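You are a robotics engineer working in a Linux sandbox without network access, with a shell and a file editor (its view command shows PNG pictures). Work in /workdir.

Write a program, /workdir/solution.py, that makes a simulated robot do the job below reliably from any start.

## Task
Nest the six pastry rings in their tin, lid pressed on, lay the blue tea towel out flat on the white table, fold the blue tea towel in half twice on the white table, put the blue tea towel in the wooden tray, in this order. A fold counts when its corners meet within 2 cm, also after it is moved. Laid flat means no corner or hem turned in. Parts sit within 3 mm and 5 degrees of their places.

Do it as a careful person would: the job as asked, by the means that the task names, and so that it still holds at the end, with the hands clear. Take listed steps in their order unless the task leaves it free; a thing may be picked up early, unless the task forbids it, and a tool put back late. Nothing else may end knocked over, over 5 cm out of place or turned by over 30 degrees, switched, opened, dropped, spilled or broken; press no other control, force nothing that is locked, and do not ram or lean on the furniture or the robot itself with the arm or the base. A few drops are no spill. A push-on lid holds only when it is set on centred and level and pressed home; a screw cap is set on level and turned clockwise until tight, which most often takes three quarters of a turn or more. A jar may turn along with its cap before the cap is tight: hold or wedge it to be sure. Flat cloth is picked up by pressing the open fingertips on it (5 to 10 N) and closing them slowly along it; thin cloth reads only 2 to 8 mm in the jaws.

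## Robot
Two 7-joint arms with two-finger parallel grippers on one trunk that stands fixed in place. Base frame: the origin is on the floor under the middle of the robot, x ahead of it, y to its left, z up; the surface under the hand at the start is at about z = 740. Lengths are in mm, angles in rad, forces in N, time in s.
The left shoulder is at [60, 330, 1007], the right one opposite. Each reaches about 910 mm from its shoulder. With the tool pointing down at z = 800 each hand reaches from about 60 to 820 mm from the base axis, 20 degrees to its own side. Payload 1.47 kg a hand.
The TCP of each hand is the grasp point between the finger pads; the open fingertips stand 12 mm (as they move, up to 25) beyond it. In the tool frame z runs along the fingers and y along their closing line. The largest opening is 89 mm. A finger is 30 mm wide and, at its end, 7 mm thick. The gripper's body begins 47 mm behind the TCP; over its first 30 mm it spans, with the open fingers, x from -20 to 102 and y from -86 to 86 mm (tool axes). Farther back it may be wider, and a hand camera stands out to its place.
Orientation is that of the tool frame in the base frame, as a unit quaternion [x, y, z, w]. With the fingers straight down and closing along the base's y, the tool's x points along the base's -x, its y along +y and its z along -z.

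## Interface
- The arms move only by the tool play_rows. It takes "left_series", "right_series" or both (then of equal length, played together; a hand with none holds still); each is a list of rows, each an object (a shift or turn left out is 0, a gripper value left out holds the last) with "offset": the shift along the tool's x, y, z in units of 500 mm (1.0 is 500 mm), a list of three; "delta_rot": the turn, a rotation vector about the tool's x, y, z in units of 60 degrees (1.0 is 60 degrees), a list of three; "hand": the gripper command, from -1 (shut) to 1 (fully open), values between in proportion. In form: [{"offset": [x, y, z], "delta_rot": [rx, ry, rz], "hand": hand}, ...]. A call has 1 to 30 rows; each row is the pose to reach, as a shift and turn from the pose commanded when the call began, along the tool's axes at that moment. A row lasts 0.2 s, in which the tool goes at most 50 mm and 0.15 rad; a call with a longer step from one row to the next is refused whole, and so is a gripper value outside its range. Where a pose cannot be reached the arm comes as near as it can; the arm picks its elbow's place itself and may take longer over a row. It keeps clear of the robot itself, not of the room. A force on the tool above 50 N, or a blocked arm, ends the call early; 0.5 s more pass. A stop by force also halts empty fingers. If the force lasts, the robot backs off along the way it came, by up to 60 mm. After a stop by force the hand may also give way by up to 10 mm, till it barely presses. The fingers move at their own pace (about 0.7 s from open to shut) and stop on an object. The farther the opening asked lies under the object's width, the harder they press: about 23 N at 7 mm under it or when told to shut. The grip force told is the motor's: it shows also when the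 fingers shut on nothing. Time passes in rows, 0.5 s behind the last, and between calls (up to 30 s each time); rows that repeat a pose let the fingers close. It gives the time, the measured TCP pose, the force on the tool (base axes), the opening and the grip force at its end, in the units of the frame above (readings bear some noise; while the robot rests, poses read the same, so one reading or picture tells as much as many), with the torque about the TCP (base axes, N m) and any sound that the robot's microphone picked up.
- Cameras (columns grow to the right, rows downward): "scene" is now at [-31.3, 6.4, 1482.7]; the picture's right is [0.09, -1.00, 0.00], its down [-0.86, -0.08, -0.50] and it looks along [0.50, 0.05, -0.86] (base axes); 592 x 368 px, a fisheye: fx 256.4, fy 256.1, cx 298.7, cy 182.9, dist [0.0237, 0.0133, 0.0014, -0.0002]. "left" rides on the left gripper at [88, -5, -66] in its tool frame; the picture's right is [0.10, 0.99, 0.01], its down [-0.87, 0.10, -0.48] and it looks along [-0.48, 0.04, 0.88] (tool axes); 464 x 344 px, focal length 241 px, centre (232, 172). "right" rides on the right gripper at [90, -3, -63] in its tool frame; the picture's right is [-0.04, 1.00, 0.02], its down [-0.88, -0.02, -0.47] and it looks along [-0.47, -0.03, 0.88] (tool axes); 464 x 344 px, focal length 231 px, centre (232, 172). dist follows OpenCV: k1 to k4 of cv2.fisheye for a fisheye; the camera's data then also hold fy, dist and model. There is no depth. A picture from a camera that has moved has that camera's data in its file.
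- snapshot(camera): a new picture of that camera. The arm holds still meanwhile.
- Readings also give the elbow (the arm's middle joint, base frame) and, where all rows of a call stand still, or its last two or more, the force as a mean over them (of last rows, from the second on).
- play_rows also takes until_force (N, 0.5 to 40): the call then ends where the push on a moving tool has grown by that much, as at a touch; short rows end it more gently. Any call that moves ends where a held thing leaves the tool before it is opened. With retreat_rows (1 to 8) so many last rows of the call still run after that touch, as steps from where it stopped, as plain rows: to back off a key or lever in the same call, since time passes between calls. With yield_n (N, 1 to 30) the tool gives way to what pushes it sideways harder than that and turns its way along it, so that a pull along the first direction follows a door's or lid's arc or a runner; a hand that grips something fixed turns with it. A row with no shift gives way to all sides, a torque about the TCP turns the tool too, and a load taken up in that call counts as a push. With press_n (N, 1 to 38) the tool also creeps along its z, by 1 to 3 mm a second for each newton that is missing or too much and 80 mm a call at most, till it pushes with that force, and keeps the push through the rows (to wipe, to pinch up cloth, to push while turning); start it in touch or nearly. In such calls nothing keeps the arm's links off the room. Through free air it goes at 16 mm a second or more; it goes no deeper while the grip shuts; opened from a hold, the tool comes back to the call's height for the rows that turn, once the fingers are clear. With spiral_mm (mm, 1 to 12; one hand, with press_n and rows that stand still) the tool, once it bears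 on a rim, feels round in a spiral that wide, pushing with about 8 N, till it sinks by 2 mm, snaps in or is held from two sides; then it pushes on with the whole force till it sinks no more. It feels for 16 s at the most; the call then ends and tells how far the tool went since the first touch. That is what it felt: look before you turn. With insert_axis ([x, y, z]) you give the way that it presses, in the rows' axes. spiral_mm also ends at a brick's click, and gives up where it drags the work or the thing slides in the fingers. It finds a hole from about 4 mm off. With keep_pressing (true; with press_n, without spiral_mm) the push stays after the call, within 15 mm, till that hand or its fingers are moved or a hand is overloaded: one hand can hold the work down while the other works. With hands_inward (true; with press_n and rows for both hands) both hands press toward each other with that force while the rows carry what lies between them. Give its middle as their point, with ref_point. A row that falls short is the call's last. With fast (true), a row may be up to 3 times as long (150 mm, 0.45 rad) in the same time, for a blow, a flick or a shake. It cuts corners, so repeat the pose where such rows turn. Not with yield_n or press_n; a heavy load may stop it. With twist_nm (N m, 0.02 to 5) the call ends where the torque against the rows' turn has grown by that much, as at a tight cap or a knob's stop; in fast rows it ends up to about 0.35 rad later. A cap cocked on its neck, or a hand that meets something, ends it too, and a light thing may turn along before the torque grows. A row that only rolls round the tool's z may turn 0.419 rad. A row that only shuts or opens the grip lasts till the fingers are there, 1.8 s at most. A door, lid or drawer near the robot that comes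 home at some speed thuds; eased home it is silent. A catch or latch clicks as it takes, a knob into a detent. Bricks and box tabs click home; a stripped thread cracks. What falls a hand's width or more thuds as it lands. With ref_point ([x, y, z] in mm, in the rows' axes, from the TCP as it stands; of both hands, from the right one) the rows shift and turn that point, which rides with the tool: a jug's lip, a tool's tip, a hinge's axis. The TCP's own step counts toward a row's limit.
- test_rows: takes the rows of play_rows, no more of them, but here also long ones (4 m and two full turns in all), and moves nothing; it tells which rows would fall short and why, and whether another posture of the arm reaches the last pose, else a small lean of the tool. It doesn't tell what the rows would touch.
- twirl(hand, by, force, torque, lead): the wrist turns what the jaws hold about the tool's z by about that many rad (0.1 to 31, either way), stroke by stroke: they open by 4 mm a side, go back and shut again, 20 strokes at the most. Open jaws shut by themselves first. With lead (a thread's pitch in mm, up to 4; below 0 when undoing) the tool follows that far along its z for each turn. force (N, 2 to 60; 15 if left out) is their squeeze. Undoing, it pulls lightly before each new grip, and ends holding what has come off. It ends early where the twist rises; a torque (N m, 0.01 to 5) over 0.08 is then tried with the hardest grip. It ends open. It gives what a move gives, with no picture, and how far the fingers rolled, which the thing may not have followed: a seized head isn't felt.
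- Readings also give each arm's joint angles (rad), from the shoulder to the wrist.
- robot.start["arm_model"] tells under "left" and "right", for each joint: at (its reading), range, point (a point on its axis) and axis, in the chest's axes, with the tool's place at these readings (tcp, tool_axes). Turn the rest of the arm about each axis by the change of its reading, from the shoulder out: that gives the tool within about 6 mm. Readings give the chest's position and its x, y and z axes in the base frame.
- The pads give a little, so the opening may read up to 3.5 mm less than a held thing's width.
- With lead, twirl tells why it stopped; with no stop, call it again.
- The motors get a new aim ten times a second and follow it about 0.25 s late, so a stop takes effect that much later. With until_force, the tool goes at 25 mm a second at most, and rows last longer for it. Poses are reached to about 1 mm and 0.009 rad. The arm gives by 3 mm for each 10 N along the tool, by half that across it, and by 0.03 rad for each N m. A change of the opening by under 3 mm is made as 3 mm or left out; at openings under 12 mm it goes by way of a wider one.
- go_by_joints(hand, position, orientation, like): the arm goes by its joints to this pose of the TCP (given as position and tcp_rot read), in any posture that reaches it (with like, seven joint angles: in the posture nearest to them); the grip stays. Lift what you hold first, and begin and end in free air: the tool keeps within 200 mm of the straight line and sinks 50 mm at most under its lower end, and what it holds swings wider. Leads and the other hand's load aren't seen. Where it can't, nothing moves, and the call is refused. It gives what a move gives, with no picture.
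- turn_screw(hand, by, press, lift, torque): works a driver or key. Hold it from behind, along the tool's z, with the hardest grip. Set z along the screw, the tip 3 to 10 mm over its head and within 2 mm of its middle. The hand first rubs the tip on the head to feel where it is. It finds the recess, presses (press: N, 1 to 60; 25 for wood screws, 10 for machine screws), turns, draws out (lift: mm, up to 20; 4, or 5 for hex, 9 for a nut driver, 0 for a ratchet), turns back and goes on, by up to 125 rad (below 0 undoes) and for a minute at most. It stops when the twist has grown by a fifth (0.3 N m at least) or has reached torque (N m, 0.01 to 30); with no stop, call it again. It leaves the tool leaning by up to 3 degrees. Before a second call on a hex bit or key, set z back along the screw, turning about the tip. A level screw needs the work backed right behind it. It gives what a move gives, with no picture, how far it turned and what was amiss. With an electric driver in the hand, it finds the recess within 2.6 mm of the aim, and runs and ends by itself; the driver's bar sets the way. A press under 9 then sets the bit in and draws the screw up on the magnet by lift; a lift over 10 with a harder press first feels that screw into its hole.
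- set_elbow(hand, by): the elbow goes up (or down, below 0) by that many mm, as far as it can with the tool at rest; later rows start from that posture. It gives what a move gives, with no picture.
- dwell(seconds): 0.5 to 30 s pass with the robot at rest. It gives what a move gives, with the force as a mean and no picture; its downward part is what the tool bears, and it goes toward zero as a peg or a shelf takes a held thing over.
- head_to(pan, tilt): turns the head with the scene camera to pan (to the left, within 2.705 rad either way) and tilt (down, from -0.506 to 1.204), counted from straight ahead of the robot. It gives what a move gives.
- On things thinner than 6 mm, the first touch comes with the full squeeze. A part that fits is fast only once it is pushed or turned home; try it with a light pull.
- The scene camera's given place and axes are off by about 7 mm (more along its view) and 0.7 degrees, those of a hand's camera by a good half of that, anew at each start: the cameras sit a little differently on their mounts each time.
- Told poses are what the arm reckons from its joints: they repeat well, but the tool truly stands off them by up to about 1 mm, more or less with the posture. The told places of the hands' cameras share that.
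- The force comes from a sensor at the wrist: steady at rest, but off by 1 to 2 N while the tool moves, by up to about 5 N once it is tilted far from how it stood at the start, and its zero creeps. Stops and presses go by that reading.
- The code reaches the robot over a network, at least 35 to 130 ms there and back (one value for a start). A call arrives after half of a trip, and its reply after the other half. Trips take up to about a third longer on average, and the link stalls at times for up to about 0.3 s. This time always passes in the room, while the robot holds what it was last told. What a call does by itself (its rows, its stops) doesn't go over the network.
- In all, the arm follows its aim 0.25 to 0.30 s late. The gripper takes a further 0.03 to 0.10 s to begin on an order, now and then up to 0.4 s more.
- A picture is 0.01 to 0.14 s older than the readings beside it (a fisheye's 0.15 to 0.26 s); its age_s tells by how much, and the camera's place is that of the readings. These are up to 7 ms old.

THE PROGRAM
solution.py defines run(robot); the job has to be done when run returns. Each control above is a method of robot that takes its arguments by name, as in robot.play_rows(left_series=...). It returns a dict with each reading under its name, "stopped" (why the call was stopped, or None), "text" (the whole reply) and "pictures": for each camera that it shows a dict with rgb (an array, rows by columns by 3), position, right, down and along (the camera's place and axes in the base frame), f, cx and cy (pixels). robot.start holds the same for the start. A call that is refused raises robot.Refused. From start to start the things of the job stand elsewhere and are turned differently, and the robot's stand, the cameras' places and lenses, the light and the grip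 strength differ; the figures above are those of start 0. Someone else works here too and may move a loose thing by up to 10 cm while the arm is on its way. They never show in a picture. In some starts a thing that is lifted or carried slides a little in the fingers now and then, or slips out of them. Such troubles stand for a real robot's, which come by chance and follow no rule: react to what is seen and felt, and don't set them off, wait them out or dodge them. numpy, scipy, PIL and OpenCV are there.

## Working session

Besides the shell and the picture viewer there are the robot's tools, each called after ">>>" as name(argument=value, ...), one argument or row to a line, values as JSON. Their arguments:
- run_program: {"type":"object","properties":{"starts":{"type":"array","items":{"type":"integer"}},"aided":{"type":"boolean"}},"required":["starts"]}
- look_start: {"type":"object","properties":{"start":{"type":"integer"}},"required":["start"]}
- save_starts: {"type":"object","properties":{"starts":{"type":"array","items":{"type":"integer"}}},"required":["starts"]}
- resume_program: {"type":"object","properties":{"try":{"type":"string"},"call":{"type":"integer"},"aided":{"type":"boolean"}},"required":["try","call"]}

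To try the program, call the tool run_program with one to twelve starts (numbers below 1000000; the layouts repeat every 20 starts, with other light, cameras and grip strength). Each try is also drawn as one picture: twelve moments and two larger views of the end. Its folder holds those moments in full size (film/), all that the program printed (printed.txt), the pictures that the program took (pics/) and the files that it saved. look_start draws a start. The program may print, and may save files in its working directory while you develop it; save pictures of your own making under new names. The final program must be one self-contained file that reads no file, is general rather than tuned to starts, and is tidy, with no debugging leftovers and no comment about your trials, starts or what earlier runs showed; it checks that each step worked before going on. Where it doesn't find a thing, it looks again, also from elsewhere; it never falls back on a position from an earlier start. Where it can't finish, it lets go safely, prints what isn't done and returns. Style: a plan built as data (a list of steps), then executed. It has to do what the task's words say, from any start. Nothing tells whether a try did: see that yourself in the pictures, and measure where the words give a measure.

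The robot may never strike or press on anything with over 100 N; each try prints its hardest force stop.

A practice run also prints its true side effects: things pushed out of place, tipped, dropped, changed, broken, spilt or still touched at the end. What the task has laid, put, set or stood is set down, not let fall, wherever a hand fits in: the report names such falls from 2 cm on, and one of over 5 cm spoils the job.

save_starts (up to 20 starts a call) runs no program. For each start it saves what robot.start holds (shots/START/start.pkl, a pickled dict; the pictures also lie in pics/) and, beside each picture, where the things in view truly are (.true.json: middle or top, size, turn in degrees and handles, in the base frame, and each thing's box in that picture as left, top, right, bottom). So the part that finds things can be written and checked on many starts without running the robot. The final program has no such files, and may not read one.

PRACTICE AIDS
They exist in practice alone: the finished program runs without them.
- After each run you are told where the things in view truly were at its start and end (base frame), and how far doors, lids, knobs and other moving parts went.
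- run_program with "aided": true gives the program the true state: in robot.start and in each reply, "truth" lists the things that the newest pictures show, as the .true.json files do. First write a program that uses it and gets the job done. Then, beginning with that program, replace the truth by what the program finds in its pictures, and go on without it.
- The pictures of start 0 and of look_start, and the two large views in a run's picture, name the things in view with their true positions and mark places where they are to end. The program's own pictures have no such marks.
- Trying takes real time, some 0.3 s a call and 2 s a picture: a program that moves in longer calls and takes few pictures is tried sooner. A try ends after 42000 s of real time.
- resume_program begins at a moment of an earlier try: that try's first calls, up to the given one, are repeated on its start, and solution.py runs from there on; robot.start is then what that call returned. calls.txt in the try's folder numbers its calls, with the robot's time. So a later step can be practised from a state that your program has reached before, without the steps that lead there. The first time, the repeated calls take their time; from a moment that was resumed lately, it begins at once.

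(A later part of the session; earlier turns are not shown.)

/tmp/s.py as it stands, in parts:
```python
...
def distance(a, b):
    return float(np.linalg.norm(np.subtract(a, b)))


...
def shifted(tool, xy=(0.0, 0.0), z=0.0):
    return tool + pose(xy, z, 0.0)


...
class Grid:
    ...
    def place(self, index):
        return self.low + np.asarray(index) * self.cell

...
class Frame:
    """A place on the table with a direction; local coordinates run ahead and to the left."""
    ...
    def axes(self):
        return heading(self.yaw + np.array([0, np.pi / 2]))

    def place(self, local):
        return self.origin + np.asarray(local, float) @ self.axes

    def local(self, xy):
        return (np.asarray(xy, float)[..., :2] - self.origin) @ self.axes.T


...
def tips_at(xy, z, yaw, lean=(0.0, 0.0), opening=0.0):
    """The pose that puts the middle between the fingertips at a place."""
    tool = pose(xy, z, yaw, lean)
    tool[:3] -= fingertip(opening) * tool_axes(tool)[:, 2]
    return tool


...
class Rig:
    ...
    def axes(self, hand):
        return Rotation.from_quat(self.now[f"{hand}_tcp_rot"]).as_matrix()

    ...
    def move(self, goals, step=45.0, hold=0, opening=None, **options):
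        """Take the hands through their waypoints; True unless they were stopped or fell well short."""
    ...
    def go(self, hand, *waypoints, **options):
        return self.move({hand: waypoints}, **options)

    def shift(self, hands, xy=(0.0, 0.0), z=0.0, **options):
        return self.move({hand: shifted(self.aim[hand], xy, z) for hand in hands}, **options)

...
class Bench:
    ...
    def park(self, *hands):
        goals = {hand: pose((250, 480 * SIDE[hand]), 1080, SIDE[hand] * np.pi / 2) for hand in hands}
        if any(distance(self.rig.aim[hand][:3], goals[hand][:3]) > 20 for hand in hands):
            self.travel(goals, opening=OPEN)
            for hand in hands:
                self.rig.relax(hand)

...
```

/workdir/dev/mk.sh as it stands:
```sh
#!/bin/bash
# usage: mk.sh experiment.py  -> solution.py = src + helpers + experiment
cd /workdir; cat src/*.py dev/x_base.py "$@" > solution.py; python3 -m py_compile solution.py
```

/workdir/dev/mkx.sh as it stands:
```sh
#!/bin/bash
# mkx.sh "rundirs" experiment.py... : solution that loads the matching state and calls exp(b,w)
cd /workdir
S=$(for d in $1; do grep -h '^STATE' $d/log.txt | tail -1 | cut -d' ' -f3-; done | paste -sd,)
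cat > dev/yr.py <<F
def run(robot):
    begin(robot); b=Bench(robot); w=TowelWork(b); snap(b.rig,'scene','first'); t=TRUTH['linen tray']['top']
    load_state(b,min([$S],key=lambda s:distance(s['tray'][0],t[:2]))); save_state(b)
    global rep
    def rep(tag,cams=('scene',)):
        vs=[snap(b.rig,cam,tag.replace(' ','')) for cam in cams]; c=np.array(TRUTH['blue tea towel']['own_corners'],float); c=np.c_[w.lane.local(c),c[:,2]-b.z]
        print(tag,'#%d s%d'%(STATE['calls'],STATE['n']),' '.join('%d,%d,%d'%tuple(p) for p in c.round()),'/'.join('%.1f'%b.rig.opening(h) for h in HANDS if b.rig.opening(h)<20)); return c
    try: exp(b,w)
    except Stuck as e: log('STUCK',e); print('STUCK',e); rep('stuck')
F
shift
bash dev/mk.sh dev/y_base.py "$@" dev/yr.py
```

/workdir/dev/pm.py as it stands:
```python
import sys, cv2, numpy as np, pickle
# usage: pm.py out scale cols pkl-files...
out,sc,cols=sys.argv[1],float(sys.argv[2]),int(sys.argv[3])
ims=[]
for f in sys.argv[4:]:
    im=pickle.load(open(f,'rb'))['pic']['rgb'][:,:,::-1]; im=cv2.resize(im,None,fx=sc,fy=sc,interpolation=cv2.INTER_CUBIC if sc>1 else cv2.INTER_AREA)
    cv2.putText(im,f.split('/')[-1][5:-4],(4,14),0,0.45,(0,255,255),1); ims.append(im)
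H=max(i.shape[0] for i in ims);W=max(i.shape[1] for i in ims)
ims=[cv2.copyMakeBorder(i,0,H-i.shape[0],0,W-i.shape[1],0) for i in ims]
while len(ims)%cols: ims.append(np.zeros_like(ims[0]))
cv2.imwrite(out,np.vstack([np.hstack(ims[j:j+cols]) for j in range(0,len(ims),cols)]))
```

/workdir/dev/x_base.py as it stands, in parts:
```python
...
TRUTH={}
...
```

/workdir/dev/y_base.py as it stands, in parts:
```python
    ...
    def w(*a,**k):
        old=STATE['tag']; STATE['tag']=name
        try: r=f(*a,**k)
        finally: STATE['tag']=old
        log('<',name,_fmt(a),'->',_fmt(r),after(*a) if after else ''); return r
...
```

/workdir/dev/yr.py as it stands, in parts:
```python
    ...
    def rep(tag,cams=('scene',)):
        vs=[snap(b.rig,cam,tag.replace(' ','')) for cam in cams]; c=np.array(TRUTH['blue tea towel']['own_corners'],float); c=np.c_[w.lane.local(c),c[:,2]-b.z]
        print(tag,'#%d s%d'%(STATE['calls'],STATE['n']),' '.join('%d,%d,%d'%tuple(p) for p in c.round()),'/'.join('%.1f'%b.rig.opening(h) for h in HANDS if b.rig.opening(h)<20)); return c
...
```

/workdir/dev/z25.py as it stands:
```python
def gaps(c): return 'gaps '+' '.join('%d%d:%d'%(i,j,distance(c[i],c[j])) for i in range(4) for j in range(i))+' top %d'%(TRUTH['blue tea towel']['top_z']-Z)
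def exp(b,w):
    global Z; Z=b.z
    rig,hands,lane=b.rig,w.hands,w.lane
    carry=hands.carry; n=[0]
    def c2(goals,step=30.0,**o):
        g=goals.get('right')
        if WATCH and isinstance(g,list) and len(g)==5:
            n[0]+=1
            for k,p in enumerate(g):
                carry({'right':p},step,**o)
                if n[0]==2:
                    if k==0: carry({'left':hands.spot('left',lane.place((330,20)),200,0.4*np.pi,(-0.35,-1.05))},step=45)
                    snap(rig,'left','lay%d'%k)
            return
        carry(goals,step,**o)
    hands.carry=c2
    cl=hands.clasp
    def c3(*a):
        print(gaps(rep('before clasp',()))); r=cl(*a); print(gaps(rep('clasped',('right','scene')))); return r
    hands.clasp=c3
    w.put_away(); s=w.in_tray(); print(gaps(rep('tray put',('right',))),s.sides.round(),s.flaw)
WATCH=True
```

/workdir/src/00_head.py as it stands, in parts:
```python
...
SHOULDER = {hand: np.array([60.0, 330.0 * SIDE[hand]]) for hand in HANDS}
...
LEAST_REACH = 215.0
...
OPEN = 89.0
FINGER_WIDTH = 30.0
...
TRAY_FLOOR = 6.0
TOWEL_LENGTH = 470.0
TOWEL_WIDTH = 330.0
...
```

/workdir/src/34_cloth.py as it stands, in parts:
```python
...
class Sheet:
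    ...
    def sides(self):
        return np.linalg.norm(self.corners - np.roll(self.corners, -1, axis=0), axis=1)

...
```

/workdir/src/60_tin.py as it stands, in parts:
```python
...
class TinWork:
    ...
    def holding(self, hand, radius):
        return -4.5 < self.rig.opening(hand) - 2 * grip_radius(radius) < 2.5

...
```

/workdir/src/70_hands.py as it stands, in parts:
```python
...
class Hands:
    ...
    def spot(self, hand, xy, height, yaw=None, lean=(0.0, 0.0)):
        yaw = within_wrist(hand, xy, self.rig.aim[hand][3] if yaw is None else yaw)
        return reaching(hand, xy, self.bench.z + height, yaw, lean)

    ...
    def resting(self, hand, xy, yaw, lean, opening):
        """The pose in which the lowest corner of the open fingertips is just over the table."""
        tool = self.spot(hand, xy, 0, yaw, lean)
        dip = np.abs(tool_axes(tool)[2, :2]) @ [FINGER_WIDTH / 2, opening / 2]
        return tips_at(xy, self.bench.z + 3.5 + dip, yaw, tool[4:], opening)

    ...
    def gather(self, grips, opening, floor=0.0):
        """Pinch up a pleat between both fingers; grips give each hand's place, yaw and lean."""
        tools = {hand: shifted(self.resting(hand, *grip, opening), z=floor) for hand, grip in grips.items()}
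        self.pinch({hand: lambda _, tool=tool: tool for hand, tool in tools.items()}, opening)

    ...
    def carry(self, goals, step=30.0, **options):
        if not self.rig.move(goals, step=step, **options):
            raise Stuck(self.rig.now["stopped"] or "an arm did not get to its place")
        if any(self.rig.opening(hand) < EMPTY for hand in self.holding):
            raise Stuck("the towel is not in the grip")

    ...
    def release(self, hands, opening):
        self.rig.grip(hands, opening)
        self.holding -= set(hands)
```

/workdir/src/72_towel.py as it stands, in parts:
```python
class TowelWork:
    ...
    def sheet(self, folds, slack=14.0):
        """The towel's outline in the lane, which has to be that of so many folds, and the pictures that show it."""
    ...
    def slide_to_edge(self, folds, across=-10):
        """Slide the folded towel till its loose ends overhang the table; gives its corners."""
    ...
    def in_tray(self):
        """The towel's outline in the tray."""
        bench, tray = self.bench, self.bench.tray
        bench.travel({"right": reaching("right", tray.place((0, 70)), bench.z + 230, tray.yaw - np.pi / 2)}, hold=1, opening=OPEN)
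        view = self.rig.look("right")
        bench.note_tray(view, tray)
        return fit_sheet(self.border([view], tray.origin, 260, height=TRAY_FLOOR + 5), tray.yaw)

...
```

```bash
cd /workdir && sed -i 's/< 250))/< 240))/' src/34_cloth.py && bash dev/mkx.sh runs/083_start66 dev/z25.py
```

```text
(no output)
```

>>> resume_program(
  try="083_start66",
  call=456,
  aided=true,
)

```text
start 66: the program ran to its end; ended at 929 s after 52 calls; force stops 0; side effects: none; picture: runs/086_start66/film.png
truly, at the start (base frame, mm): smallest pastry ring middle [514.0, 11.0, 746.0], turned -112.0 degrees; very small pastry ring middle [350.0, -40.0, 746.0], turned 173.0 degrees; small pastry ring middle [498.0, 70.0, 746.0], turned 92.0 degrees; medium pastry ring middle [409.0, -85.0, 746.0], turned -74.0 degrees; large pastry ring middle [422.0, 224.0, 746.0], turned 102.0 degrees; largest pastry ring middle [460.0, -293.0, 746.0], turned -87.0 degrees; tin lid middle [395.0, -221.0, 745.0], turned 124.0 degrees; blue tea towel middle [559.0, -82.0, 749.0], its own corners [[662.0, 38.0, 738.0], [672.0, -48.0, 742.0], [463.0, -189.0, 732.0], [492.0, -92.0, 757.0]], 23% lying open; white table top [652.0, 254.0, 731.0], turned -87.0 degrees; linen tray top [564.0, -463.0, 737.0], turned -83.0 degrees; ring tin middle [575.0, 147.0, 750.0], turned -67.0 degrees; green t-shirt middle [533.0, 428.0, 759.0], its own corners (two of the hem, then the upper outer ends) [[587.0, 373.0, 733.0], [497.0, 405.0, 732.0], [593.0, 491.0, 732.0], [579.0, 447.0, 767.0]], the middle of its top edge [568.0, 455.0, 760.0], 22% lying open; wooden tray middle [564.0, -463.0, 746.0], turned -83.0 degrees
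truly, at the end (base frame, mm): tin lid middle [578.0, 147.0, 775.0], turned 124.0 degrees; blue tea towel middle [561.0, -444.0, 744.0], its own corners [[431.0, -390.0, 747.0], [440.0, -396.0, 740.0], [441.0, -390.0, 741.0], [433.0, -389.0, 742.0]], 24% lying open; white table top [652.0, 254.0, 731.0], turned -87.0 degrees; linen tray top [563.0, -462.0, 737.0], turned -84.0 degrees; wooden tray middle [563.0, -462.0, 746.0], turned -84.0 degrees; ring tin middle [578.0, 147.0, 750.0], turned -66.0 degrees
before clasp #18 s7 -28,-124,6 -7,-129,3 -18,-122,3 -25,-125,2 
gaps 10:21 20:10 21:13 30:5 31:18 32:8 top 27
clasped #25 s9 -10,-113,53 8,-113,35 -4,-107,41 -9,-113,50 4.1
gaps 10:25 20:14 21:14 30:3 31:22 32:11 top 52
tray put #52 s16 89,-274,16 97,-281,9 99,-275,10 91,-274,11 
gaps 10:12 20:11 21:6 30:5 31:10 32:8 top 52 [225. 150. 235. 181.] 9.124795690261776
```

```bash
cd /workdir && d=$(ls -d runs/086*) && python3 dev/pm.py view/a.png 0.9 3 $d/snap*lay?.pkl $d/snap*trayput.pkl
```

```text
(no output)
```

View /workdir/view/a.png

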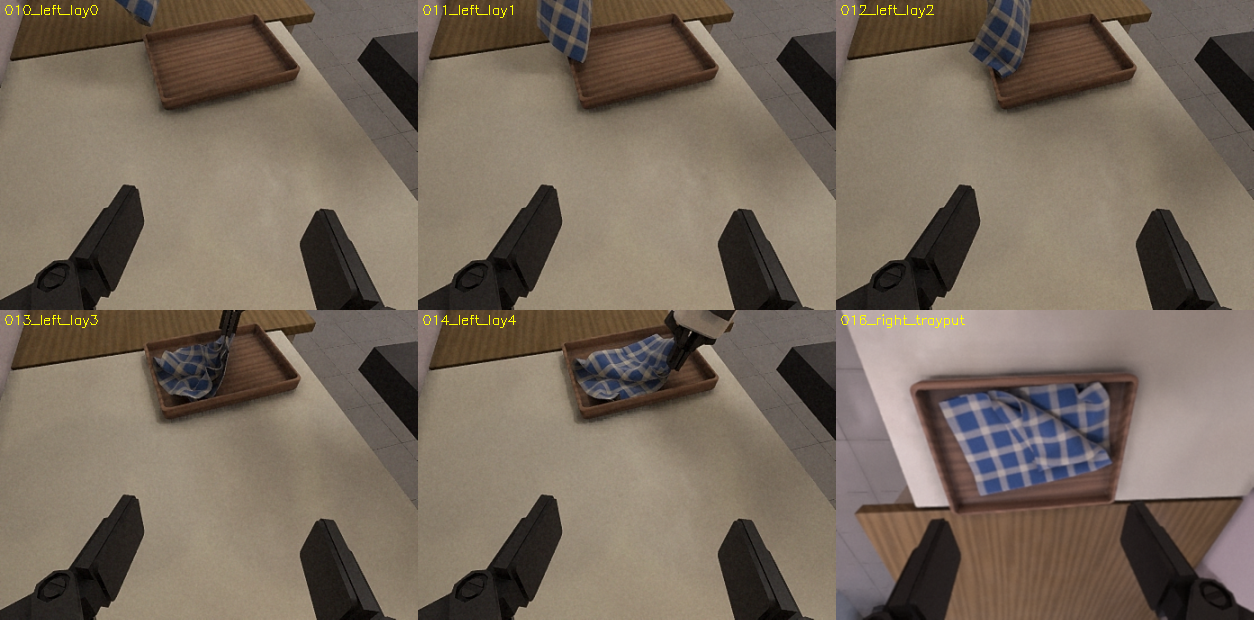

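```bash
cd /workdir && grep -n "def put_away" -B3 -A42 src_bak075/72_towel.py | cut -c1-170; python3 dev/t36.py runs/075_start* runs/065_start* 2>&1 | cut -c1-200; for f in dev/z1[5-9].py dev/z2[0-4].py; do echo $f: $(grep -o "scoop\|gather\|clasp\|put_away\|fold_again" $f | sort -u | tr '\n' ' '); done
```

```text
346-        bench.note_tray(view, tray)
347-        return fit_sheet(self.border([view], tray.origin, 260, height=TRAY_FLOOR + 5), tray.yaw)
348-
349:    def put_away(self):
350-        """Take the folded towel by the middle of its crease, swing it round and draw it over the tray's side."""
351-        bench, hands = self.bench, self.hands
352-        bench.find_tray()
353-        _, right, left, _ = self.sheet(2)[0].corners
354-        bench.park("left")
355-        tray, start = bench.tray, Frame((left + right) / 2, bearing(left - right) - np.pi / 2)
356-        hands.scoop({"right": Tip(start.origin, -start.axes[0], np.pi)}, 1, 56, 4.0)
357-
358-        def held(middle, yaw, height, lean):
359-            return hands.spot("right", middle + 45 * heading(yaw), height, yaw - np.pi / 2, lean * heading(yaw))
360-
361-        inward = tray.yaw - np.pi / 2
362-        swing = [held(middle, yaw, 95, 0.2) for middle, yaw in
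363-                 zip(np.linspace(start.place((-95, 0)), tray.place((0, 215)), 6), np.linspace(start.yaw, inward, 6))]
364-        draw = [held(tray.place((0, across)), inward, height, lean)
365-                for across, height, lean in ((125, 91, 0.2), (75, 76, 0.2), (30, 56, 0.3), (0, 24, 0.4))]
366-        hands.carry({"right": swing + draw}, step=10)
367-        hands.release(["right"], 30)
368-        self.rig.shift(["right"], z=35, opening=60)
369-
370-    def check_put_away(self):
371-        sheet = self.in_tray()
372-        if not sheet.measures(TOWEL_LENGTH / 2, TOWEL_WIDTH / 2, 16) or self.bench.off_tray(sheet.corners).max() > 0:
373-            raise Stuck("the towel does not lie folded in the tray")
374-
375-    def let_go(self):
376-        """Bring what the hands still hold of the towel down in the lane, and clear them."""
377-        hands, rig = self.hands, self.rig
378-
379-        def bring(depth, height):
380-            way = self.lane.place((depth, 0)) - np.mean([hands.tips(hand)[:2] for hand in hands.holding], axis=0)
381-            rig.move({hand: hands.spot(hand, hands.tips(hand)[:2] + way, height) for hand in hands.holding}, step=30)
382-
383-        with suppress(Stuck):
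384-            self.bench.park(*set(HANDS) - hands.holding)
385-        if any(hands.tips(hand)[2] > self.bench.z + 60 for hand in hands.holding):
386-            bring(150, 430)
387-            for hand in [hand for hand in hands.holding if rig.opening(hand) < EMPTY]:
388-                hands.release([hand], OPEN)
389-                self.bench.park(hand)
390-            if hands.holding:
391-                bring(380, 65 if len(hands.holding) == 2 else 35)
Traceback (most recent call last):
  File "/workdir/dev/t36.py", line 16, in <module>
    print(d[5:],n,'call',L[j].split()[0],'gaps',gap(pre),gap(edge),gap(c),'grip',cl,np.c_[tr.local(c),c[:,2]-t['top'][2]].round().astype(int).tolist(),s.groups() if s else L[j+1][:50],'top',T['blue te
                                                         ~~~^^^^^^
  File "/workdir/dev/t36.py", line 4, in gap
    def gap(c): return int(cdist(c,c).max())
                           ~~~~~^^^^^
ValueError: XA must be a 2-dimensional array.
dev/z15.py:
dev/z16.py: scoop
dev/z17.py: scoop
dev/z18.py: fold_again put_away
dev/z19.py: scoop
dev/z20.py:
dev/z21.py:
dev/z22.py:
dev/z23.py: put_away
dev/z24.py: put_away
```

View /workdir/view/a.png

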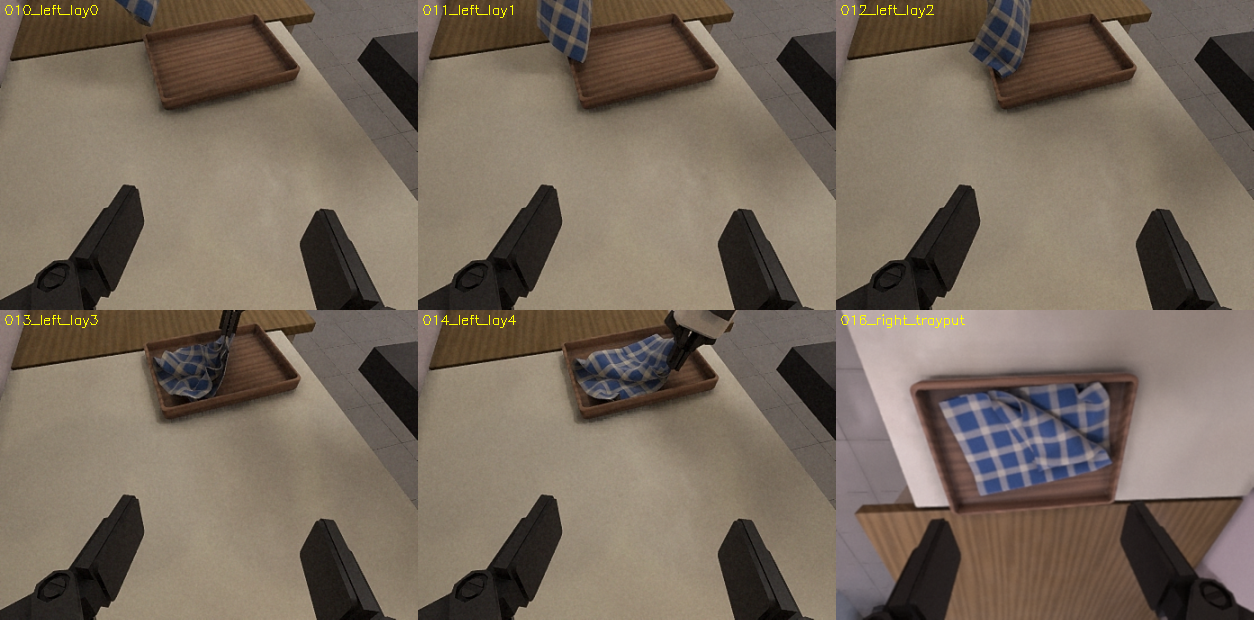

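```bash
cd /workdir && grep -l "tray" dev/[xyz]*.py | tr '\n' ' '; echo; grep -n "gather\|pleat" dev/[xyz]*.py | cut -c1-170 | head -20; ls -d src_bak* old* 2>/dev/null; grep -h "def put_away" -A1 -r --include=*.py . | grep '"""' | sort | uniq -c
```

```text
dev/x1.py dev/y5.py dev/y_base.py dev/yr.py dev/z15.py dev/z16.py dev/z17.py dev/z23.py dev/z24.py dev/z25.py dev/z5.py dev/z7.py 
dev/y3.py:5:        if kind=='A': p=c[1]+38*i; H.gather({h:p},{h:easy_yaw(h,p,a,-2.4)},40)
dev/y3.py:6:        if kind=='B': p=c[1]+48*i; H.gather({h:p},{h:easy_yaw(h,p,a+np.pi/2,-1)},40)
dev/y_base.py:36:trace(Hands,'stretch','gather','scoop','clasp','press',after=lambda h,*a:_fmt([h.rig.opening(k) for k in HANDS]))
dev/z10.py:8:    hands.gather({hand: (crease.place((-3, SIDE[hand] * span / 2)), crease.yaw + SIDE[hand] * np.pi / 2, (0.0, 0.0)) for hand in HANDS}, 46)
dev/z2.py:1:_g=Hands.gather
dev/z2.py:2:def gather(self,grips,opening,press=7.0,floor=0.0):
dev/z2.py:4:Hands.gather=gather
src_bak057
src_bak065
src_bak075
src_bak083
src_bak085
     11         """Slide the folded towel up to the tray, and draw it in over the side by the middle of its crease."""
     44         """Take the folded towel by its four loose corners and trail it into the tray."""
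     20         """Take the folded towel by its four loose corners, so that they stay together, and trail it into the tray."""
     20         """Take the folded towel by the middle of its crease, swing it round and draw it over the tray's side."""
```

```bash
cd /workdir && cat dev/z15.py dev/z16.py | cut -c1-200; sed -n 1,134p src/40_rig.py
```

```text
def exp(b,w):
    rig,hands,lane,tray=b.rig,w.hands,w.lane,b.tray; hands.holding.add('right')
    corner = tray.place((-TOWEL_LENGTH / 4, TOWEL_WIDTH / 4))
    def over(x,y,height,lean=0.0,yaw=0):
        return hands.spot("right", corner + (8+x, -37+y) @ tray.axes, TRAY_FLOOR + height, tray.yaw - np.pi+yaw, -lean * tray.axes[1])
    hands.carry({"right": hands.spot("right", lane.place((90,50)), 290)}, step=20); rep('up')
    hands.carry({"right": over(192,-135,290)},step=25)
    hands.carry({'left':hands.spot('left',lane.place((230,-130)),110,1.5*np.pi,(0,-0.9))},step=45)
    rep('over',('scene','left'))
    for p in ((192,-135,230),(160,-112,185),(115,-80,130,.1),(74,-52,80,.2)):
        hands.carry({"right": over(*p)},step=20); rep('trail',('scene','left'))
def exp(b,w):
    rig,hands,lane,tray=b.rig,w.hands,w.lane,b.tray
    c=w.sheet(2)[0].corners; b.park('left')
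    start=Frame(c.mean(0),bearing([-1,1,1,-1]@c)); goal=Frame(tray.place((0,115+82+45)),tray.yaw-np.pi/2)
    def pr(f,h=5): return {'right':shifted(hands.resting('right',f.origin,f.yaw-np.pi/2,(0,0),80),z=h)}
    hands.carry(together(pr(start,60),pr(start)),opening=80)
    rig.move(together(*map(pr,(start,start,start,goal))),step=12,press_n=3); rig.shift(['right'],z=60)
    hands.carry({'left':hands.spot('left',lane.place((330,0)),130,0.3*np.pi,(-0.55,-0.85))},step=45); rep('slid',('left',))
    tip=Tip(goal.place((82,0)),-goal.axes[0],np.pi)
    hands.scoop({'right':tip},2,56,4.0); rep('scooped',('left',))
    def over(y,height,lean=0.0):
        return hands.spot("right", tray.place((0,y)), TRAY_FLOOR + height, tray.yaw - np.pi, -lean * tray.axes[1])
    for p in ((180,85,0.2),(130,90,0.2),(80,85,0.2),(30,70,0.2),(-15,50,0.3),(-45,18,0.4)):
        hands.carry({"right": over(*p)},step=15); rep('trail',('left',))
    hands.release(['right'],30)
    rig.shift(['right'],z=35,opening=60); rep('up',('right','left'))
    b.park('left')
    b.travel({"right": reaching("right", tray.place((0, 30)), b.z + 230, tray.yaw - np.pi / 2)},opening=OPEN); rep('end',('right',))
# ---------------------------------------------------------------- the robot


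class Rig:
    """The robot, moved by tool poses in the base frame."""

    def __init__(self, robot):
        self.robot = robot
        self.now = robot.start
        self.mount = {}
        self.white = {}
        self.aim = {}
        for hand in HANDS:
            outward = bearing(self.position(hand)[:2] - SHOULDER[hand])
            wrist = self.now[f"{hand}_joint angles"][-1] + np.pi
            self.aim[hand] = self.measured(hand, outward + SIDE[hand] * wrist)

    def position(self, hand):
        return np.array(self.now[f"{hand}_position"], float)

    def axes(self, hand):
        return Rotation.from_quat(self.now[f"{hand}_tcp_rot"]).as_matrix()

    def opening(self, hand):
        return float(self.now[f"{hand}_gripper_width"])

    def force(self, hand):
        return np.array(self.now[f"{hand}_contact_force"], float)

    def measured(self, hand, near_yaw=None):
        near_yaw = self.aim[hand][3] if near_yaw is None else near_yaw
        axes = self.axes(hand)
        lean = unit(axes[:2, 2]) * np.arccos(np.clip(-axes[2, 2], -1, 1))
        yaw = bearing(turn([-lean[1], lean[0], 0]) @ -axes[:, 0])
        position = self.position(hand)
        return pose(position, position[2], near_yaw + wrap(yaw - near_yaw), lean)

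    def call(self, control, **arguments):
        try:
            reply = getattr(self.robot, control)(**arguments)
        except self.robot.Refused as refusal:
            raise Stuck(f"the robot refused: {refusal}") from refusal
        if "left_position" in reply:
            self.now = reply
        return reply

    def look(self, camera):
        picture = self.call("snapshot", camera=camera)["pictures"][camera]
        view = View(picture, self.mount.get(camera))
        view.white = self.white.get(camera)
        if camera in self.mount:
            view.hide_gripper(self.position(camera), self.axes(camera), self.opening(camera), 1.5)
        return view

    def rows(self, hand, path, openings=None):
        origin, axes = self.aim[hand][:3], tool_axes(self.aim[hand])
        rows = [{"offset": ((tool[:3] - origin) @ axes / 500).tolist(),
                 "delta_rot": (turn_vector(axes.T @ tool_axes(tool)) * 3 / np.pi).tolist()}
                for tool in path]
        for row, opening in zip(rows, [] if openings is None else openings):
            row["hand"] = float(np.clip(2 * opening / OPEN - 1, -1, 1))
        return rows

    def paths(self, goals, step, hold=0):
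        """Rows' poses through each hand's waypoints, at most `step` apart and in time with each other."""
        corners = np.array([np.vstack([self.aim[hand], goals[hand]]) for hand in goals])
        legs = []
        for start, end in zip(np.moveaxis(corners, 1, 0), np.moveaxis(corners, 1, 0)[1:]):
            way = np.linalg.norm((end - start).reshape(-1, 2, 3), axis=-1) / [step, 0.12]
            legs.extend(np.linspace(start, end, max(int(np.ceil(way.max() - 1e-6)), 1) + 1)[1:])
        return dict(zip(goals, np.moveaxis(np.array(legs + legs[-1:] * hold), 1, 0)))

    def move(self, goals, step=45.0, hold=0, opening=None, **options):
        """Take the hands through their waypoints; True unless they were stopped or fell well short."""
        paths = self.paths(goals, step, hold)
        rest = np.arange(len(next(iter(paths.values()))))
        openings = None if opening is None else np.broadcast_to(opening, len(rest))
        elbows_raised = False
        while len(rest):
            part = rest[:30]
            series = {f"{hand}_series": self.rows(hand, path[part], None if opening is None else openings[part])
                      for hand, path in paths.items()}
            reply = self.call("play_rows", **series, **options)
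            early = reply["stopped"] or "out of reach" in reply["text"]
            misses = np.max([self.off(hand, path[part]) for hand, path in paths.items()], axis=0)
            last = misses.argmin() if early else len(part) - 1
            for hand, path in paths.items():
                self.aim[hand] = path[part[last]].copy()
                self.follow(hand, 0.0 if early else 2.5)
            short = early and misses[last] > 12
            if reply["stopped"] or (short and elbows_raised):
                return False
            if short:
                self.raise_elbows()
                elbows_raised = True
            rest = rest[last if short else last + 1:]
        return True

    def raise_elbows(self):
        """Elbows that have sunk inward get in the other arm's way."""
        for hand in HANDS:
            with suppress(Stuck):
                self.call("set_elbow", hand=hand, by=200)

    def off(self, hand, tools):
        """How far the hand is from each of these poses; a turn counts as the way of a point 100 mm out."""
        gaps = tools - self.measured(hand)
        return np.linalg.norm(np.hstack([gaps[:, :3], 100 * wrap(gaps[:, 3:])]), axis=1)

    def follow(self, hand, slack):
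        """Rows count from the commanded pose: where the tool is not there, count from the tool."""
        measured = self.measured(hand)
        for part, limit in ((slice(0, 3), slack), (slice(3, 6), 0.02)):
            if distance(measured[part], self.aim[hand][part]) > limit:
                self.aim[hand][part] = measured[part]

    def relax(self, hand):
        """Bring a parked arm back to its easy posture, where it can."""
        if np.abs(np.subtract(self.now[f"{hand}_joint angles"], EASY_POSTURE)).max() > 0.6:
            with suppress(Stuck):
                self.call("go_by_joints", hand=hand, position=self.now[f"{hand}_position"],
                          orientation=self.now[f"{hand}_tcp_rot"], like=EASY_POSTURE)
                self.follow(hand, 0.0)

    def go(self, hand, *waypoints, **options):
        return self.move({hand: waypoints}, **options)

    def shift(self, hands, xy=(0.0, 0.0), z=0.0, **options):
        return self.move({hand: shifted(self.aim[hand], xy, z) for hand in hands}, **options)

    def grip(self, hands, opening):
        self.shift(hands, opening=opening)
```

```bash
cd /workdir && cat > dev/z26.py <<'E'
def gaps(c): return 'gaps '+' '.join('%d'%(distance(c[i],c[j])) for i in range(4) for j in range(i))+' top %d'%(TRUTH['blue tea towel']['top_z']-Z)
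def exp(b,w):
    global Z; Z=b.z
    rig,hands,lane,tray=b.rig,w.hands,w.lane,b.tray
    s=w.sheet(2,25)[0].frame; R=lambda t,c=('left',): print(gaps(rep(t,c)))
    hands.carry({'left':hands.spot('left',s.place((110,200)),90,s.yaw+0.6*np.pi,(-0.5,-0.5))},step=45); R('before')
    hands.gather({'right':(s.place((0,-10)),s.yaw-np.pi/2,(0.0,0.0))},OPEN); R('gathered')
    hands.carry({'right':hands.spot('right',s.origin,110)},step=15); R('lifted',('left','right'))
    hands.carry({'right':hands.spot('right',tray.origin,110,tray.yaw-np.pi),'left':hands.spot('left',tray.place((60,230)),110,s.yaw+0.6*np.pi,(-0.3,-0.6))},step=20); R('over')
    low=lambda width,h=0: shifted(hands.resting('right',tray.origin,tray.yaw-np.pi,(0.0,0.0),width),z=TRAY_FLOOR+3+h)
    hands.carry({'right':low(0,20)},step=10); R('touch')
    hands.carry({'right':low(0)},step=6); R('low')
    ws=np.linspace(12,OPEN,14)
    rig.move({'right':[low(x) for x in ws]},opening=ws); hands.holding.clear(); R('opened')
    rig.shift(['right'],z=60); b.park('left'); s=w.in_tray(); print(s.sides.round(),s.flaw); R('trayput',('right',))
E
bash dev/mkx.sh runs/083_start66 dev/z26.py
```

```text
(no output)
```

>>> resume_program(
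  try="083_start66",
  call=456,
  aided=true,
)

```text
start 66: the program ran to its end; ended at 877 s after 26 calls; force stops 0; side effects: none; picture: runs/087_start66/film.png
truly, at the start (base frame, mm): smallest pastry ring middle [514.0, 11.0, 746.0], turned -112.0 degrees; very small pastry ring middle [350.0, -40.0, 746.0], turned 173.0 degrees; small pastry ring middle [498.0, 70.0, 746.0], turned 92.0 degrees; medium pastry ring middle [409.0, -85.0, 746.0], turned -74.0 degrees; large pastry ring middle [422.0, 224.0, 746.0], turned 102.0 degrees; largest pastry ring middle [460.0, -293.0, 746.0], turned -87.0 degrees; tin lid middle [395.0, -221.0, 745.0], turned 124.0 degrees; blue tea towel middle [559.0, -82.0, 749.0], its own corners [[662.0, 38.0, 738.0], [672.0, -48.0, 742.0], [463.0, -189.0, 732.0], [492.0, -92.0, 757.0]], 23% lying open; white table top [652.0, 254.0, 731.0], turned -87.0 degrees; linen tray top [564.0, -463.0, 737.0], turned -83.0 degrees; ring tin middle [575.0, 147.0, 750.0], turned -67.0 degrees; green t-shirt middle [533.0, 428.0, 759.0], its own corners (two of the hem, then the upper outer ends) [[587.0, 373.0, 733.0], [497.0, 405.0, 732.0], [593.0, 491.0, 732.0], [579.0, 447.0, 767.0]], the middle of its top edge [568.0, 455.0, 760.0], 22% lying open; wooden tray middle [564.0, -463.0, 746.0], turned -83.0 degrees
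truly, at the end (base frame, mm): tin lid middle [578.0, 147.0, 775.0], turned 124.0 degrees; blue tea towel middle [570.0, -403.0, 753.0], its own corners [[506.0, -359.0, 770.0], [467.0, -316.0, 733.0], [495.0, -402.0, 740.0], [503.0, -375.0, 740.0]], 21% lying open; white table top [652.0, 254.0, 731.0], turned -87.0 degrees; linen tray top [564.0, -463.0, 737.0], turned -83.0 degrees; wooden tray middle [564.0, -463.0, 746.0], turned -83.0 degrees; green t-shirt middle [533.0, 428.0, 759.0], its own corners (two of the hem, then the upper outer ends) [[587.0, 373.0, 733.0], [497.0, 405.0, 732.0], [593.0, 491.0, 732.0], [579.0, 447.0, 767.0]], the middle of its top edge [568.0, 455.0, 760.0], 22% lying open
before #6 s4 75,-115,7 96,-119,3 85,-112,4 78,-116,3 
gaps 21 10 12 5 18 8 top 28
gathered #10 s5 87,-106,8 106,-116,4 97,-107,4 90,-108,4 15.0
gaps 21 10 12 5 17 7 top 38
lifted #13 s7 112,-90,59 105,-114,7 142,-85,52 126,-87,54 15.0
gaps 58 30 64 14 57 16 top 139
over #15 s8 176,-264,66 124,-211,4 161,-313,53 178,-284,60 5.4
gaps 96 52 118 20 106 34 top 140
touch #17 s9 176,-261,30 125,-211,3 159,-313,8 172,-289,8 5.4
gaps 76 58 106 35 91 26 top 63
low #19 s10 173,-262,30 125,-211,3 153,-312,8 171,-289,8 5.4
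gaps 75 58 104 34 90 29 top 54
opened #21 s11 169,-254,41 129,-206,2 152,-293,8 163,-268,8 
gaps 74 53 90 36 71 27 top 51
[229. 137. 203. 160.] 21.13431039307077
trayput #26 s13 165,-247,39 129,-202,2 152,-289,9 161,-263,9 
gaps 68 53 90 34 69 28 top 56
```

```bash
cd /workdir && d=$(ls -d runs/087*) && python3 dev/pm.py view/a.png 0.9 3 $(ls $d/snap*.pkl | tail -n +4 | grep -v "_.pkl")
```

```text
(no output)
```

View /workdir/view/a.png

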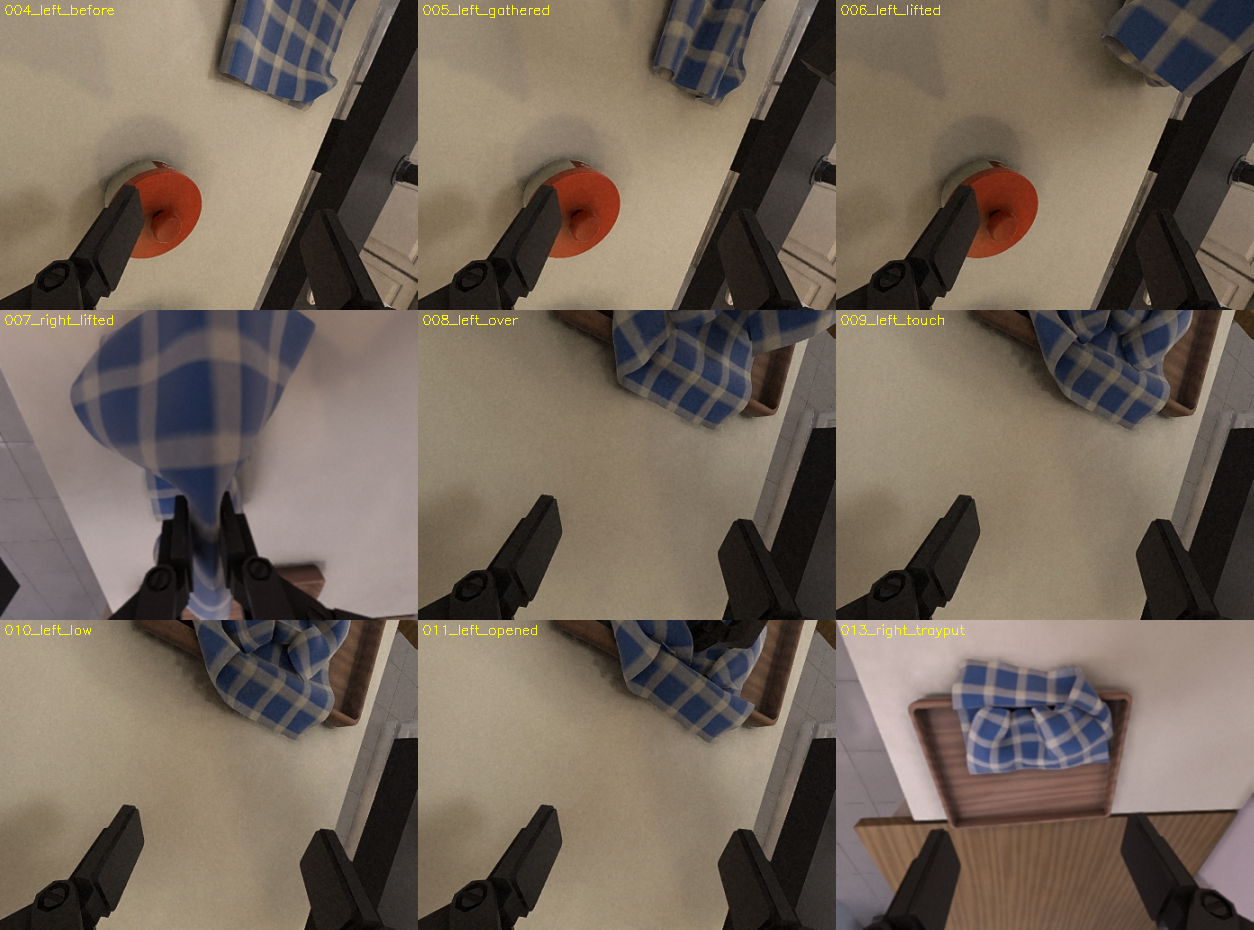

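```bash
cd /workdir && grep "^  #" runs/087_start66/log.txt | sed -n 6,16p | cut -c1-220; sed -n 7,14p runs/087_start66/calls.txt | cut -c1-250
```

```text
  #6 snap 4 left
  #7 play 10  t=844 real 2.4    ('r', [482.1, -116.4, 746.8], [-0.3, -0.6, 2.7], 88.7)
  #8 play 22 {'press_n': 7} t=851 real 36.3    ('r', [484.0, -115.5, 759.3], [0.0, 0.0, 6.9], 15.3)
  #9 play 1  t=852 real 3.1    ('r', [481.4, -118.0, 764.9], [-0.1, -0.4, -0.2], 15.0)
  #10 snap 5 left
  #11 play 7  t=854 real 7.7    ('r', [481.8, -106.0, 865.2], [-0.3, -0.3, -0.6], 15.0)
  #12 snap 6 left
  #13 snap 7 right
  #14 play 18  t=859 real 17.7    ('l', [605.3, -192.8, 858.0], [0.1, -0.4, -2.2], 88.4) ('r', [569.1, -441.7, 865.3], [-0.3, -0.4, 0.1], 5.4)
  #15 snap 8 left
  #16 play 8  t=861 real 10.6    ('r', [570.0, -442.6, 788.2], [-0.4, -0.5, 0.7], 5.4)
7 11.9 s play_rows
8 12.0 s snapshot
9 15.1 s play_rows
10 15.2 s snapshot
11 15.6 s snapshot
12 16.9 s play_rows
13 17.1 s snapshot
14 17.2 s snapshot
```

```bash
cd /workdir && sed -i 's/^def gap(c): return int(cdist(c,c).max())/def gap(c): return -1 if c is None else int(cdist(c,c).max())/' dev/t36.py && python3 dev/t36.py runs/075_start* runs/065_start* 2>&1 | cut -c1-200
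```

```text
075_start48 83 call #303 gaps 12 -1 14 grip 88.80, 2.90) [[-122, 79, 10], [-111, 82, 1], [-111, 82, 2], [-122, 79, 9]] ('[232, 174, 241, 171]', '9.6') top 25.0
075_start52 92 call #346 gaps 13 -1 22 grip 88.90, 2.90) [[-103, 80, 5], [-87, 97, 3], [-99, 97, 1], [-100, 80, 7]] ('[226, 166, 232, 177]', '6.6') top 35.0
075_start55 125 call #445 gaps 6 -1 13 grip 88.80, 3.20) [[-123, 69, 0], [-125, 58, 7], [-126, 58, 3], [-120, 61, 2]] ('[237, 166, 229, 185]', '12.5') top 33.0
075_start61 110 call #403 gaps 21 -1 39 grip 88.70, 2.90) [[-124, 76, 8], [-114, 88, 9], [-122, 86, 1], [-114, 51, 18]] ('[227, 169, 241, 180]', '11.1') top 27.0
065_start32 97 call #368 gaps 18 -1 29 grip 88.90, 2.90) [[-82, 89, 9], [-110, 86, 1], [-106, 91, 5], [-104, 92, 13]] ('[222, 174, 236, 171]', '11.2') top 38.0
065_start45 92 call #355 gaps 26 -1 39 grip 88.80, 3.20) [[-115, 106, 3], [-92, 94, 3], [-112, 106, 1], [-128, 106, 15]] ('[234, 166, 249, 157]', '6.8') top 21.0
```

View /workdir/view/a.png

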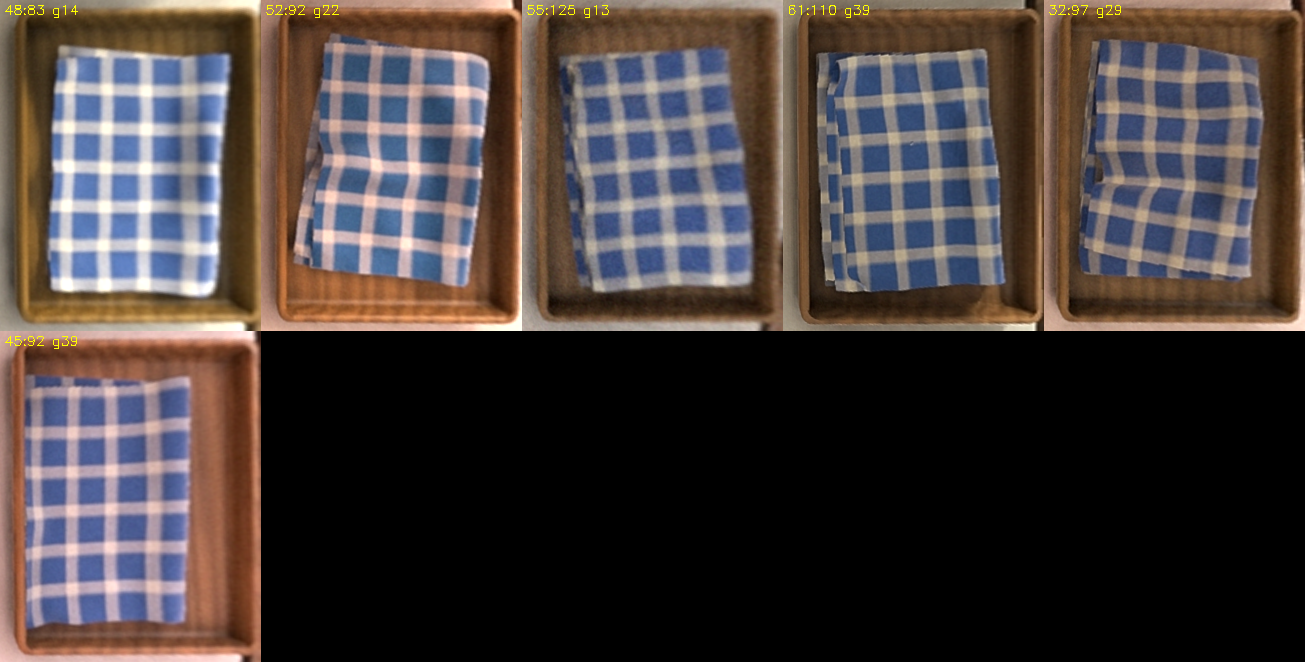

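```bash
cd /workdir && cat > dev/z27.py <<'E'
def gaps(c): return 'gaps '+' '.join('%d'%(distance(c[i],c[j])) for i in range(4) for j in range(i))+' top %d'%(TRUTH['blue tea towel']['top_z']-Z)
def exp(b,w):
    global Z; Z=b.z
    rig,hands,lane,tray=b.rig,w.hands,w.lane,b.tray; R=lambda t,c=('left',): print(gaps(rep(t,c)))
    loose=w.slide_to_edge(2, next(across for across in range(-10, 500, 10) if distance(lane.place((-20, across - TOWEL_LENGTH / 4 - 100)), SHOULDER["right"]) > LEAST_REACH))[0]
    y=lane.local(loose)[1]; R('edge',('right',))
    pin=shifted(hands.resting('left',lane.place((62,y+165)),lane.yaw+2*np.pi,-0.35*lane.axes[1],80),z=2)
    hands.carry({'left':shifted(pin,z=60),"right": hands.spot("right", loose, 100, lane.yaw - np.pi)},opening=80)
    hands.carry({'left':shifted(pin,z=5)})
    rig.move({'left':[pin]*6},press_n=6,keep_pressing=True)
    hand='right'; place=lane.place((-FINGER_WIDTH/2-6,y)); inward=lane.axes[1]; yaw=lane.yaw-np.pi; tilt=0.5
    def jaws(ahead, height, width=OPEN):
        middle = place + (ahead + np.cos(tilt) * width / 2) * inward
        return tips_at(middle, b.z + height + np.sin(tilt) * width / 2, yaw, tilt * inward, width)
    hands.carry({hand: jaws(-15, 30)}, step=20, opening=OPEN); hands.carry({hand: jaws(-15, 8)}, step=20)
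    assert rig.go(hand, jaws(-15, -26), step=5, until_force=5)
    hands.carry({hand: [jaws(16, -26), jaws(20, -14), jaws(26, -3), jaws(35, 7)]}, step=7); R('under',('right',))
    for k in range(2):
        place=place+38*lane.axes[0]; hands.carry({hand: jaws(35, 7)}, step=7); R('along',('right',))
    widths = np.linspace(OPEN, 0, 9)[1:]
    hands.holding.add(hand); hands.carry({hand: [jaws(35, 7, width) for width in widths]}, opening=widths); R('shut',('right','scene'))
    rig.shift(['left'],z=80); b.park('left')
    start = Frame(loose, lane.yaw + np.pi / 2)
    tray = Frame(b.tray.origin, b.tray.yaw + np.pi * (distance(b.tray.origin, SHOULDER["right"]) < 470))
    goal = Frame(tray.place((10 - TOWEL_LENGTH / 4, TOWEL_WIDTH / 4)), tray.yaw)
    def held(corner, back, height, lean):
        return hands.spot("right", corner.place((37+back,-80)), TRAY_FLOOR + height, corner.yaw - 1.5 * np.pi, lean*corner.axes[0])
    rise = ((25, 45, 0.4), (85, 90, 0.2), (170, 160, 0), (215, 205, 0), (215, 270, 0))
    hands.carry({"right": [held(start, *stage) for stage in rise]}, step=20)
    for k,st in enumerate(rise[::-1]):
        hands.carry({"right": held(goal, *st)}, step=20)
        if k==0: hands.carry({'left':hands.spot('left',lane.place((330,-40)),130,0.4*np.pi,(-0.5,-0.6))},step=45)
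        if k in(1,2,3): R('lay')
    hands.carry({"right": held(goal, 0, 20, 0.5)}, step=10, hold=1)
    hands.release(["right"], 30); rig.shift(["right"], -25 * goal.axes[0], 30, opening=70)
    hands.carry({"right": held(goal, 20, 110, 0)}); b.park('left'); s=w.in_tray(); print(s.sides.round(),s.flaw); R('trayput',('right',))
E
bash dev/mkx.sh runs/083_start66 dev/z27.py
```

```text
(no output)
```

>>> resume_program(
  try="083_start66",
  call=456,
  aided=true,
)

```text
start 66: the program ran to its end; ended at 893 s after 38 calls; force stops 0; side effects: blue towel is still touched; picture: runs/088_start66/film.png
truly, at the start (base frame, mm): smallest pastry ring middle [514.0, 11.0, 746.0], turned -112.0 degrees; very small pastry ring middle [350.0, -40.0, 746.0], turned 173.0 degrees; small pastry ring middle [498.0, 70.0, 746.0], turned 92.0 degrees; medium pastry ring middle [409.0, -85.0, 746.0], turned -74.0 degrees; large pastry ring middle [422.0, 224.0, 746.0], turned 102.0 degrees; largest pastry ring middle [460.0, -293.0, 746.0], turned -87.0 degrees; tin lid middle [395.0, -221.0, 745.0], turned 124.0 degrees; blue tea towel middle [559.0, -82.0, 749.0], its own corners [[662.0, 38.0, 738.0], [672.0, -48.0, 742.0], [463.0, -189.0, 732.0], [492.0, -92.0, 757.0]], 23% lying open; white table top [652.0, 254.0, 731.0], turned -87.0 degrees; linen tray top [564.0, -463.0, 737.0], turned -83.0 degrees; ring tin middle [575.0, 147.0, 750.0], turned -67.0 degrees; green t-shirt middle [533.0, 428.0, 759.0], its own corners (two of the hem, then the upper outer ends) [[587.0, 373.0, 733.0], [497.0, 405.0, 732.0], [593.0, 491.0, 732.0], [579.0, 447.0, 767.0]], the middle of its top edge [568.0, 455.0, 760.0], 22% lying open; wooden tray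 middle [564.0, -463.0, 746.0], turned -83.0 degrees
truly, at the end (base frame, mm): tin lid middle [578.0, 147.0, 775.0], turned 124.0 degrees; blue tea towel middle [417.0, -145.0, 739.0], its own corners [[404.0, -243.0, 800.0], [409.0, -225.0, 752.0], [411.0, -233.0, 788.0], [402.0, -241.0, 793.0]], 23% lying open; white table top [652.0, 254.0, 731.0], turned -87.0 degrees; wooden tray middle [564.0, -463.0, 746.0], turned -83.0 degrees; ring tin middle [578.0, 147.0, 750.0], turned -66.0 degrees
edge #12 s6 -28,-124,6 -8,-129,3 -18,-122,3 -25,-126,2 
gaps 20 10 11 5 17 8 top 27
under #21 s7 -14,-101,66 -3,-111,26 -8,-96,53 -15,-101,57 
gaps 42 15 31 9 34 10 top 65
along #23 s8 26,-104,65 32,-110,22 32,-105,57 22,-108,57 
gaps 43 10 35 9 36 10 top 67
along #25 s9 62,-99,62 70,-108,21 69,-104,56 56,-104,56 
gaps 42 10 35 9 37 12 top 67
shut #28 s11 70,-128,68 76,-111,22 77,-119,57 67,-127,61 5.1
gaps 49 16 35 7 43 13 top 67
STUCK an arm did not get to its place
stuck #38 s12 70,-129,69 76,-112,21 78,-120,57 68,-127,62 4.4
```

```bash
cd /workdir && d=$(ls -d runs/088*) && grep "!" $d/log.txt; python3 dev/pm.py view/a.png 0.9 3 $(ls $d/snap*.pkl | grep "under\|along\|shut\|lay\|trayput\|stuck")
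```

```text
  ! clearance 23 slack 414
  ! clearance 12 slack 377
  ! clearance 19 slack 376
```

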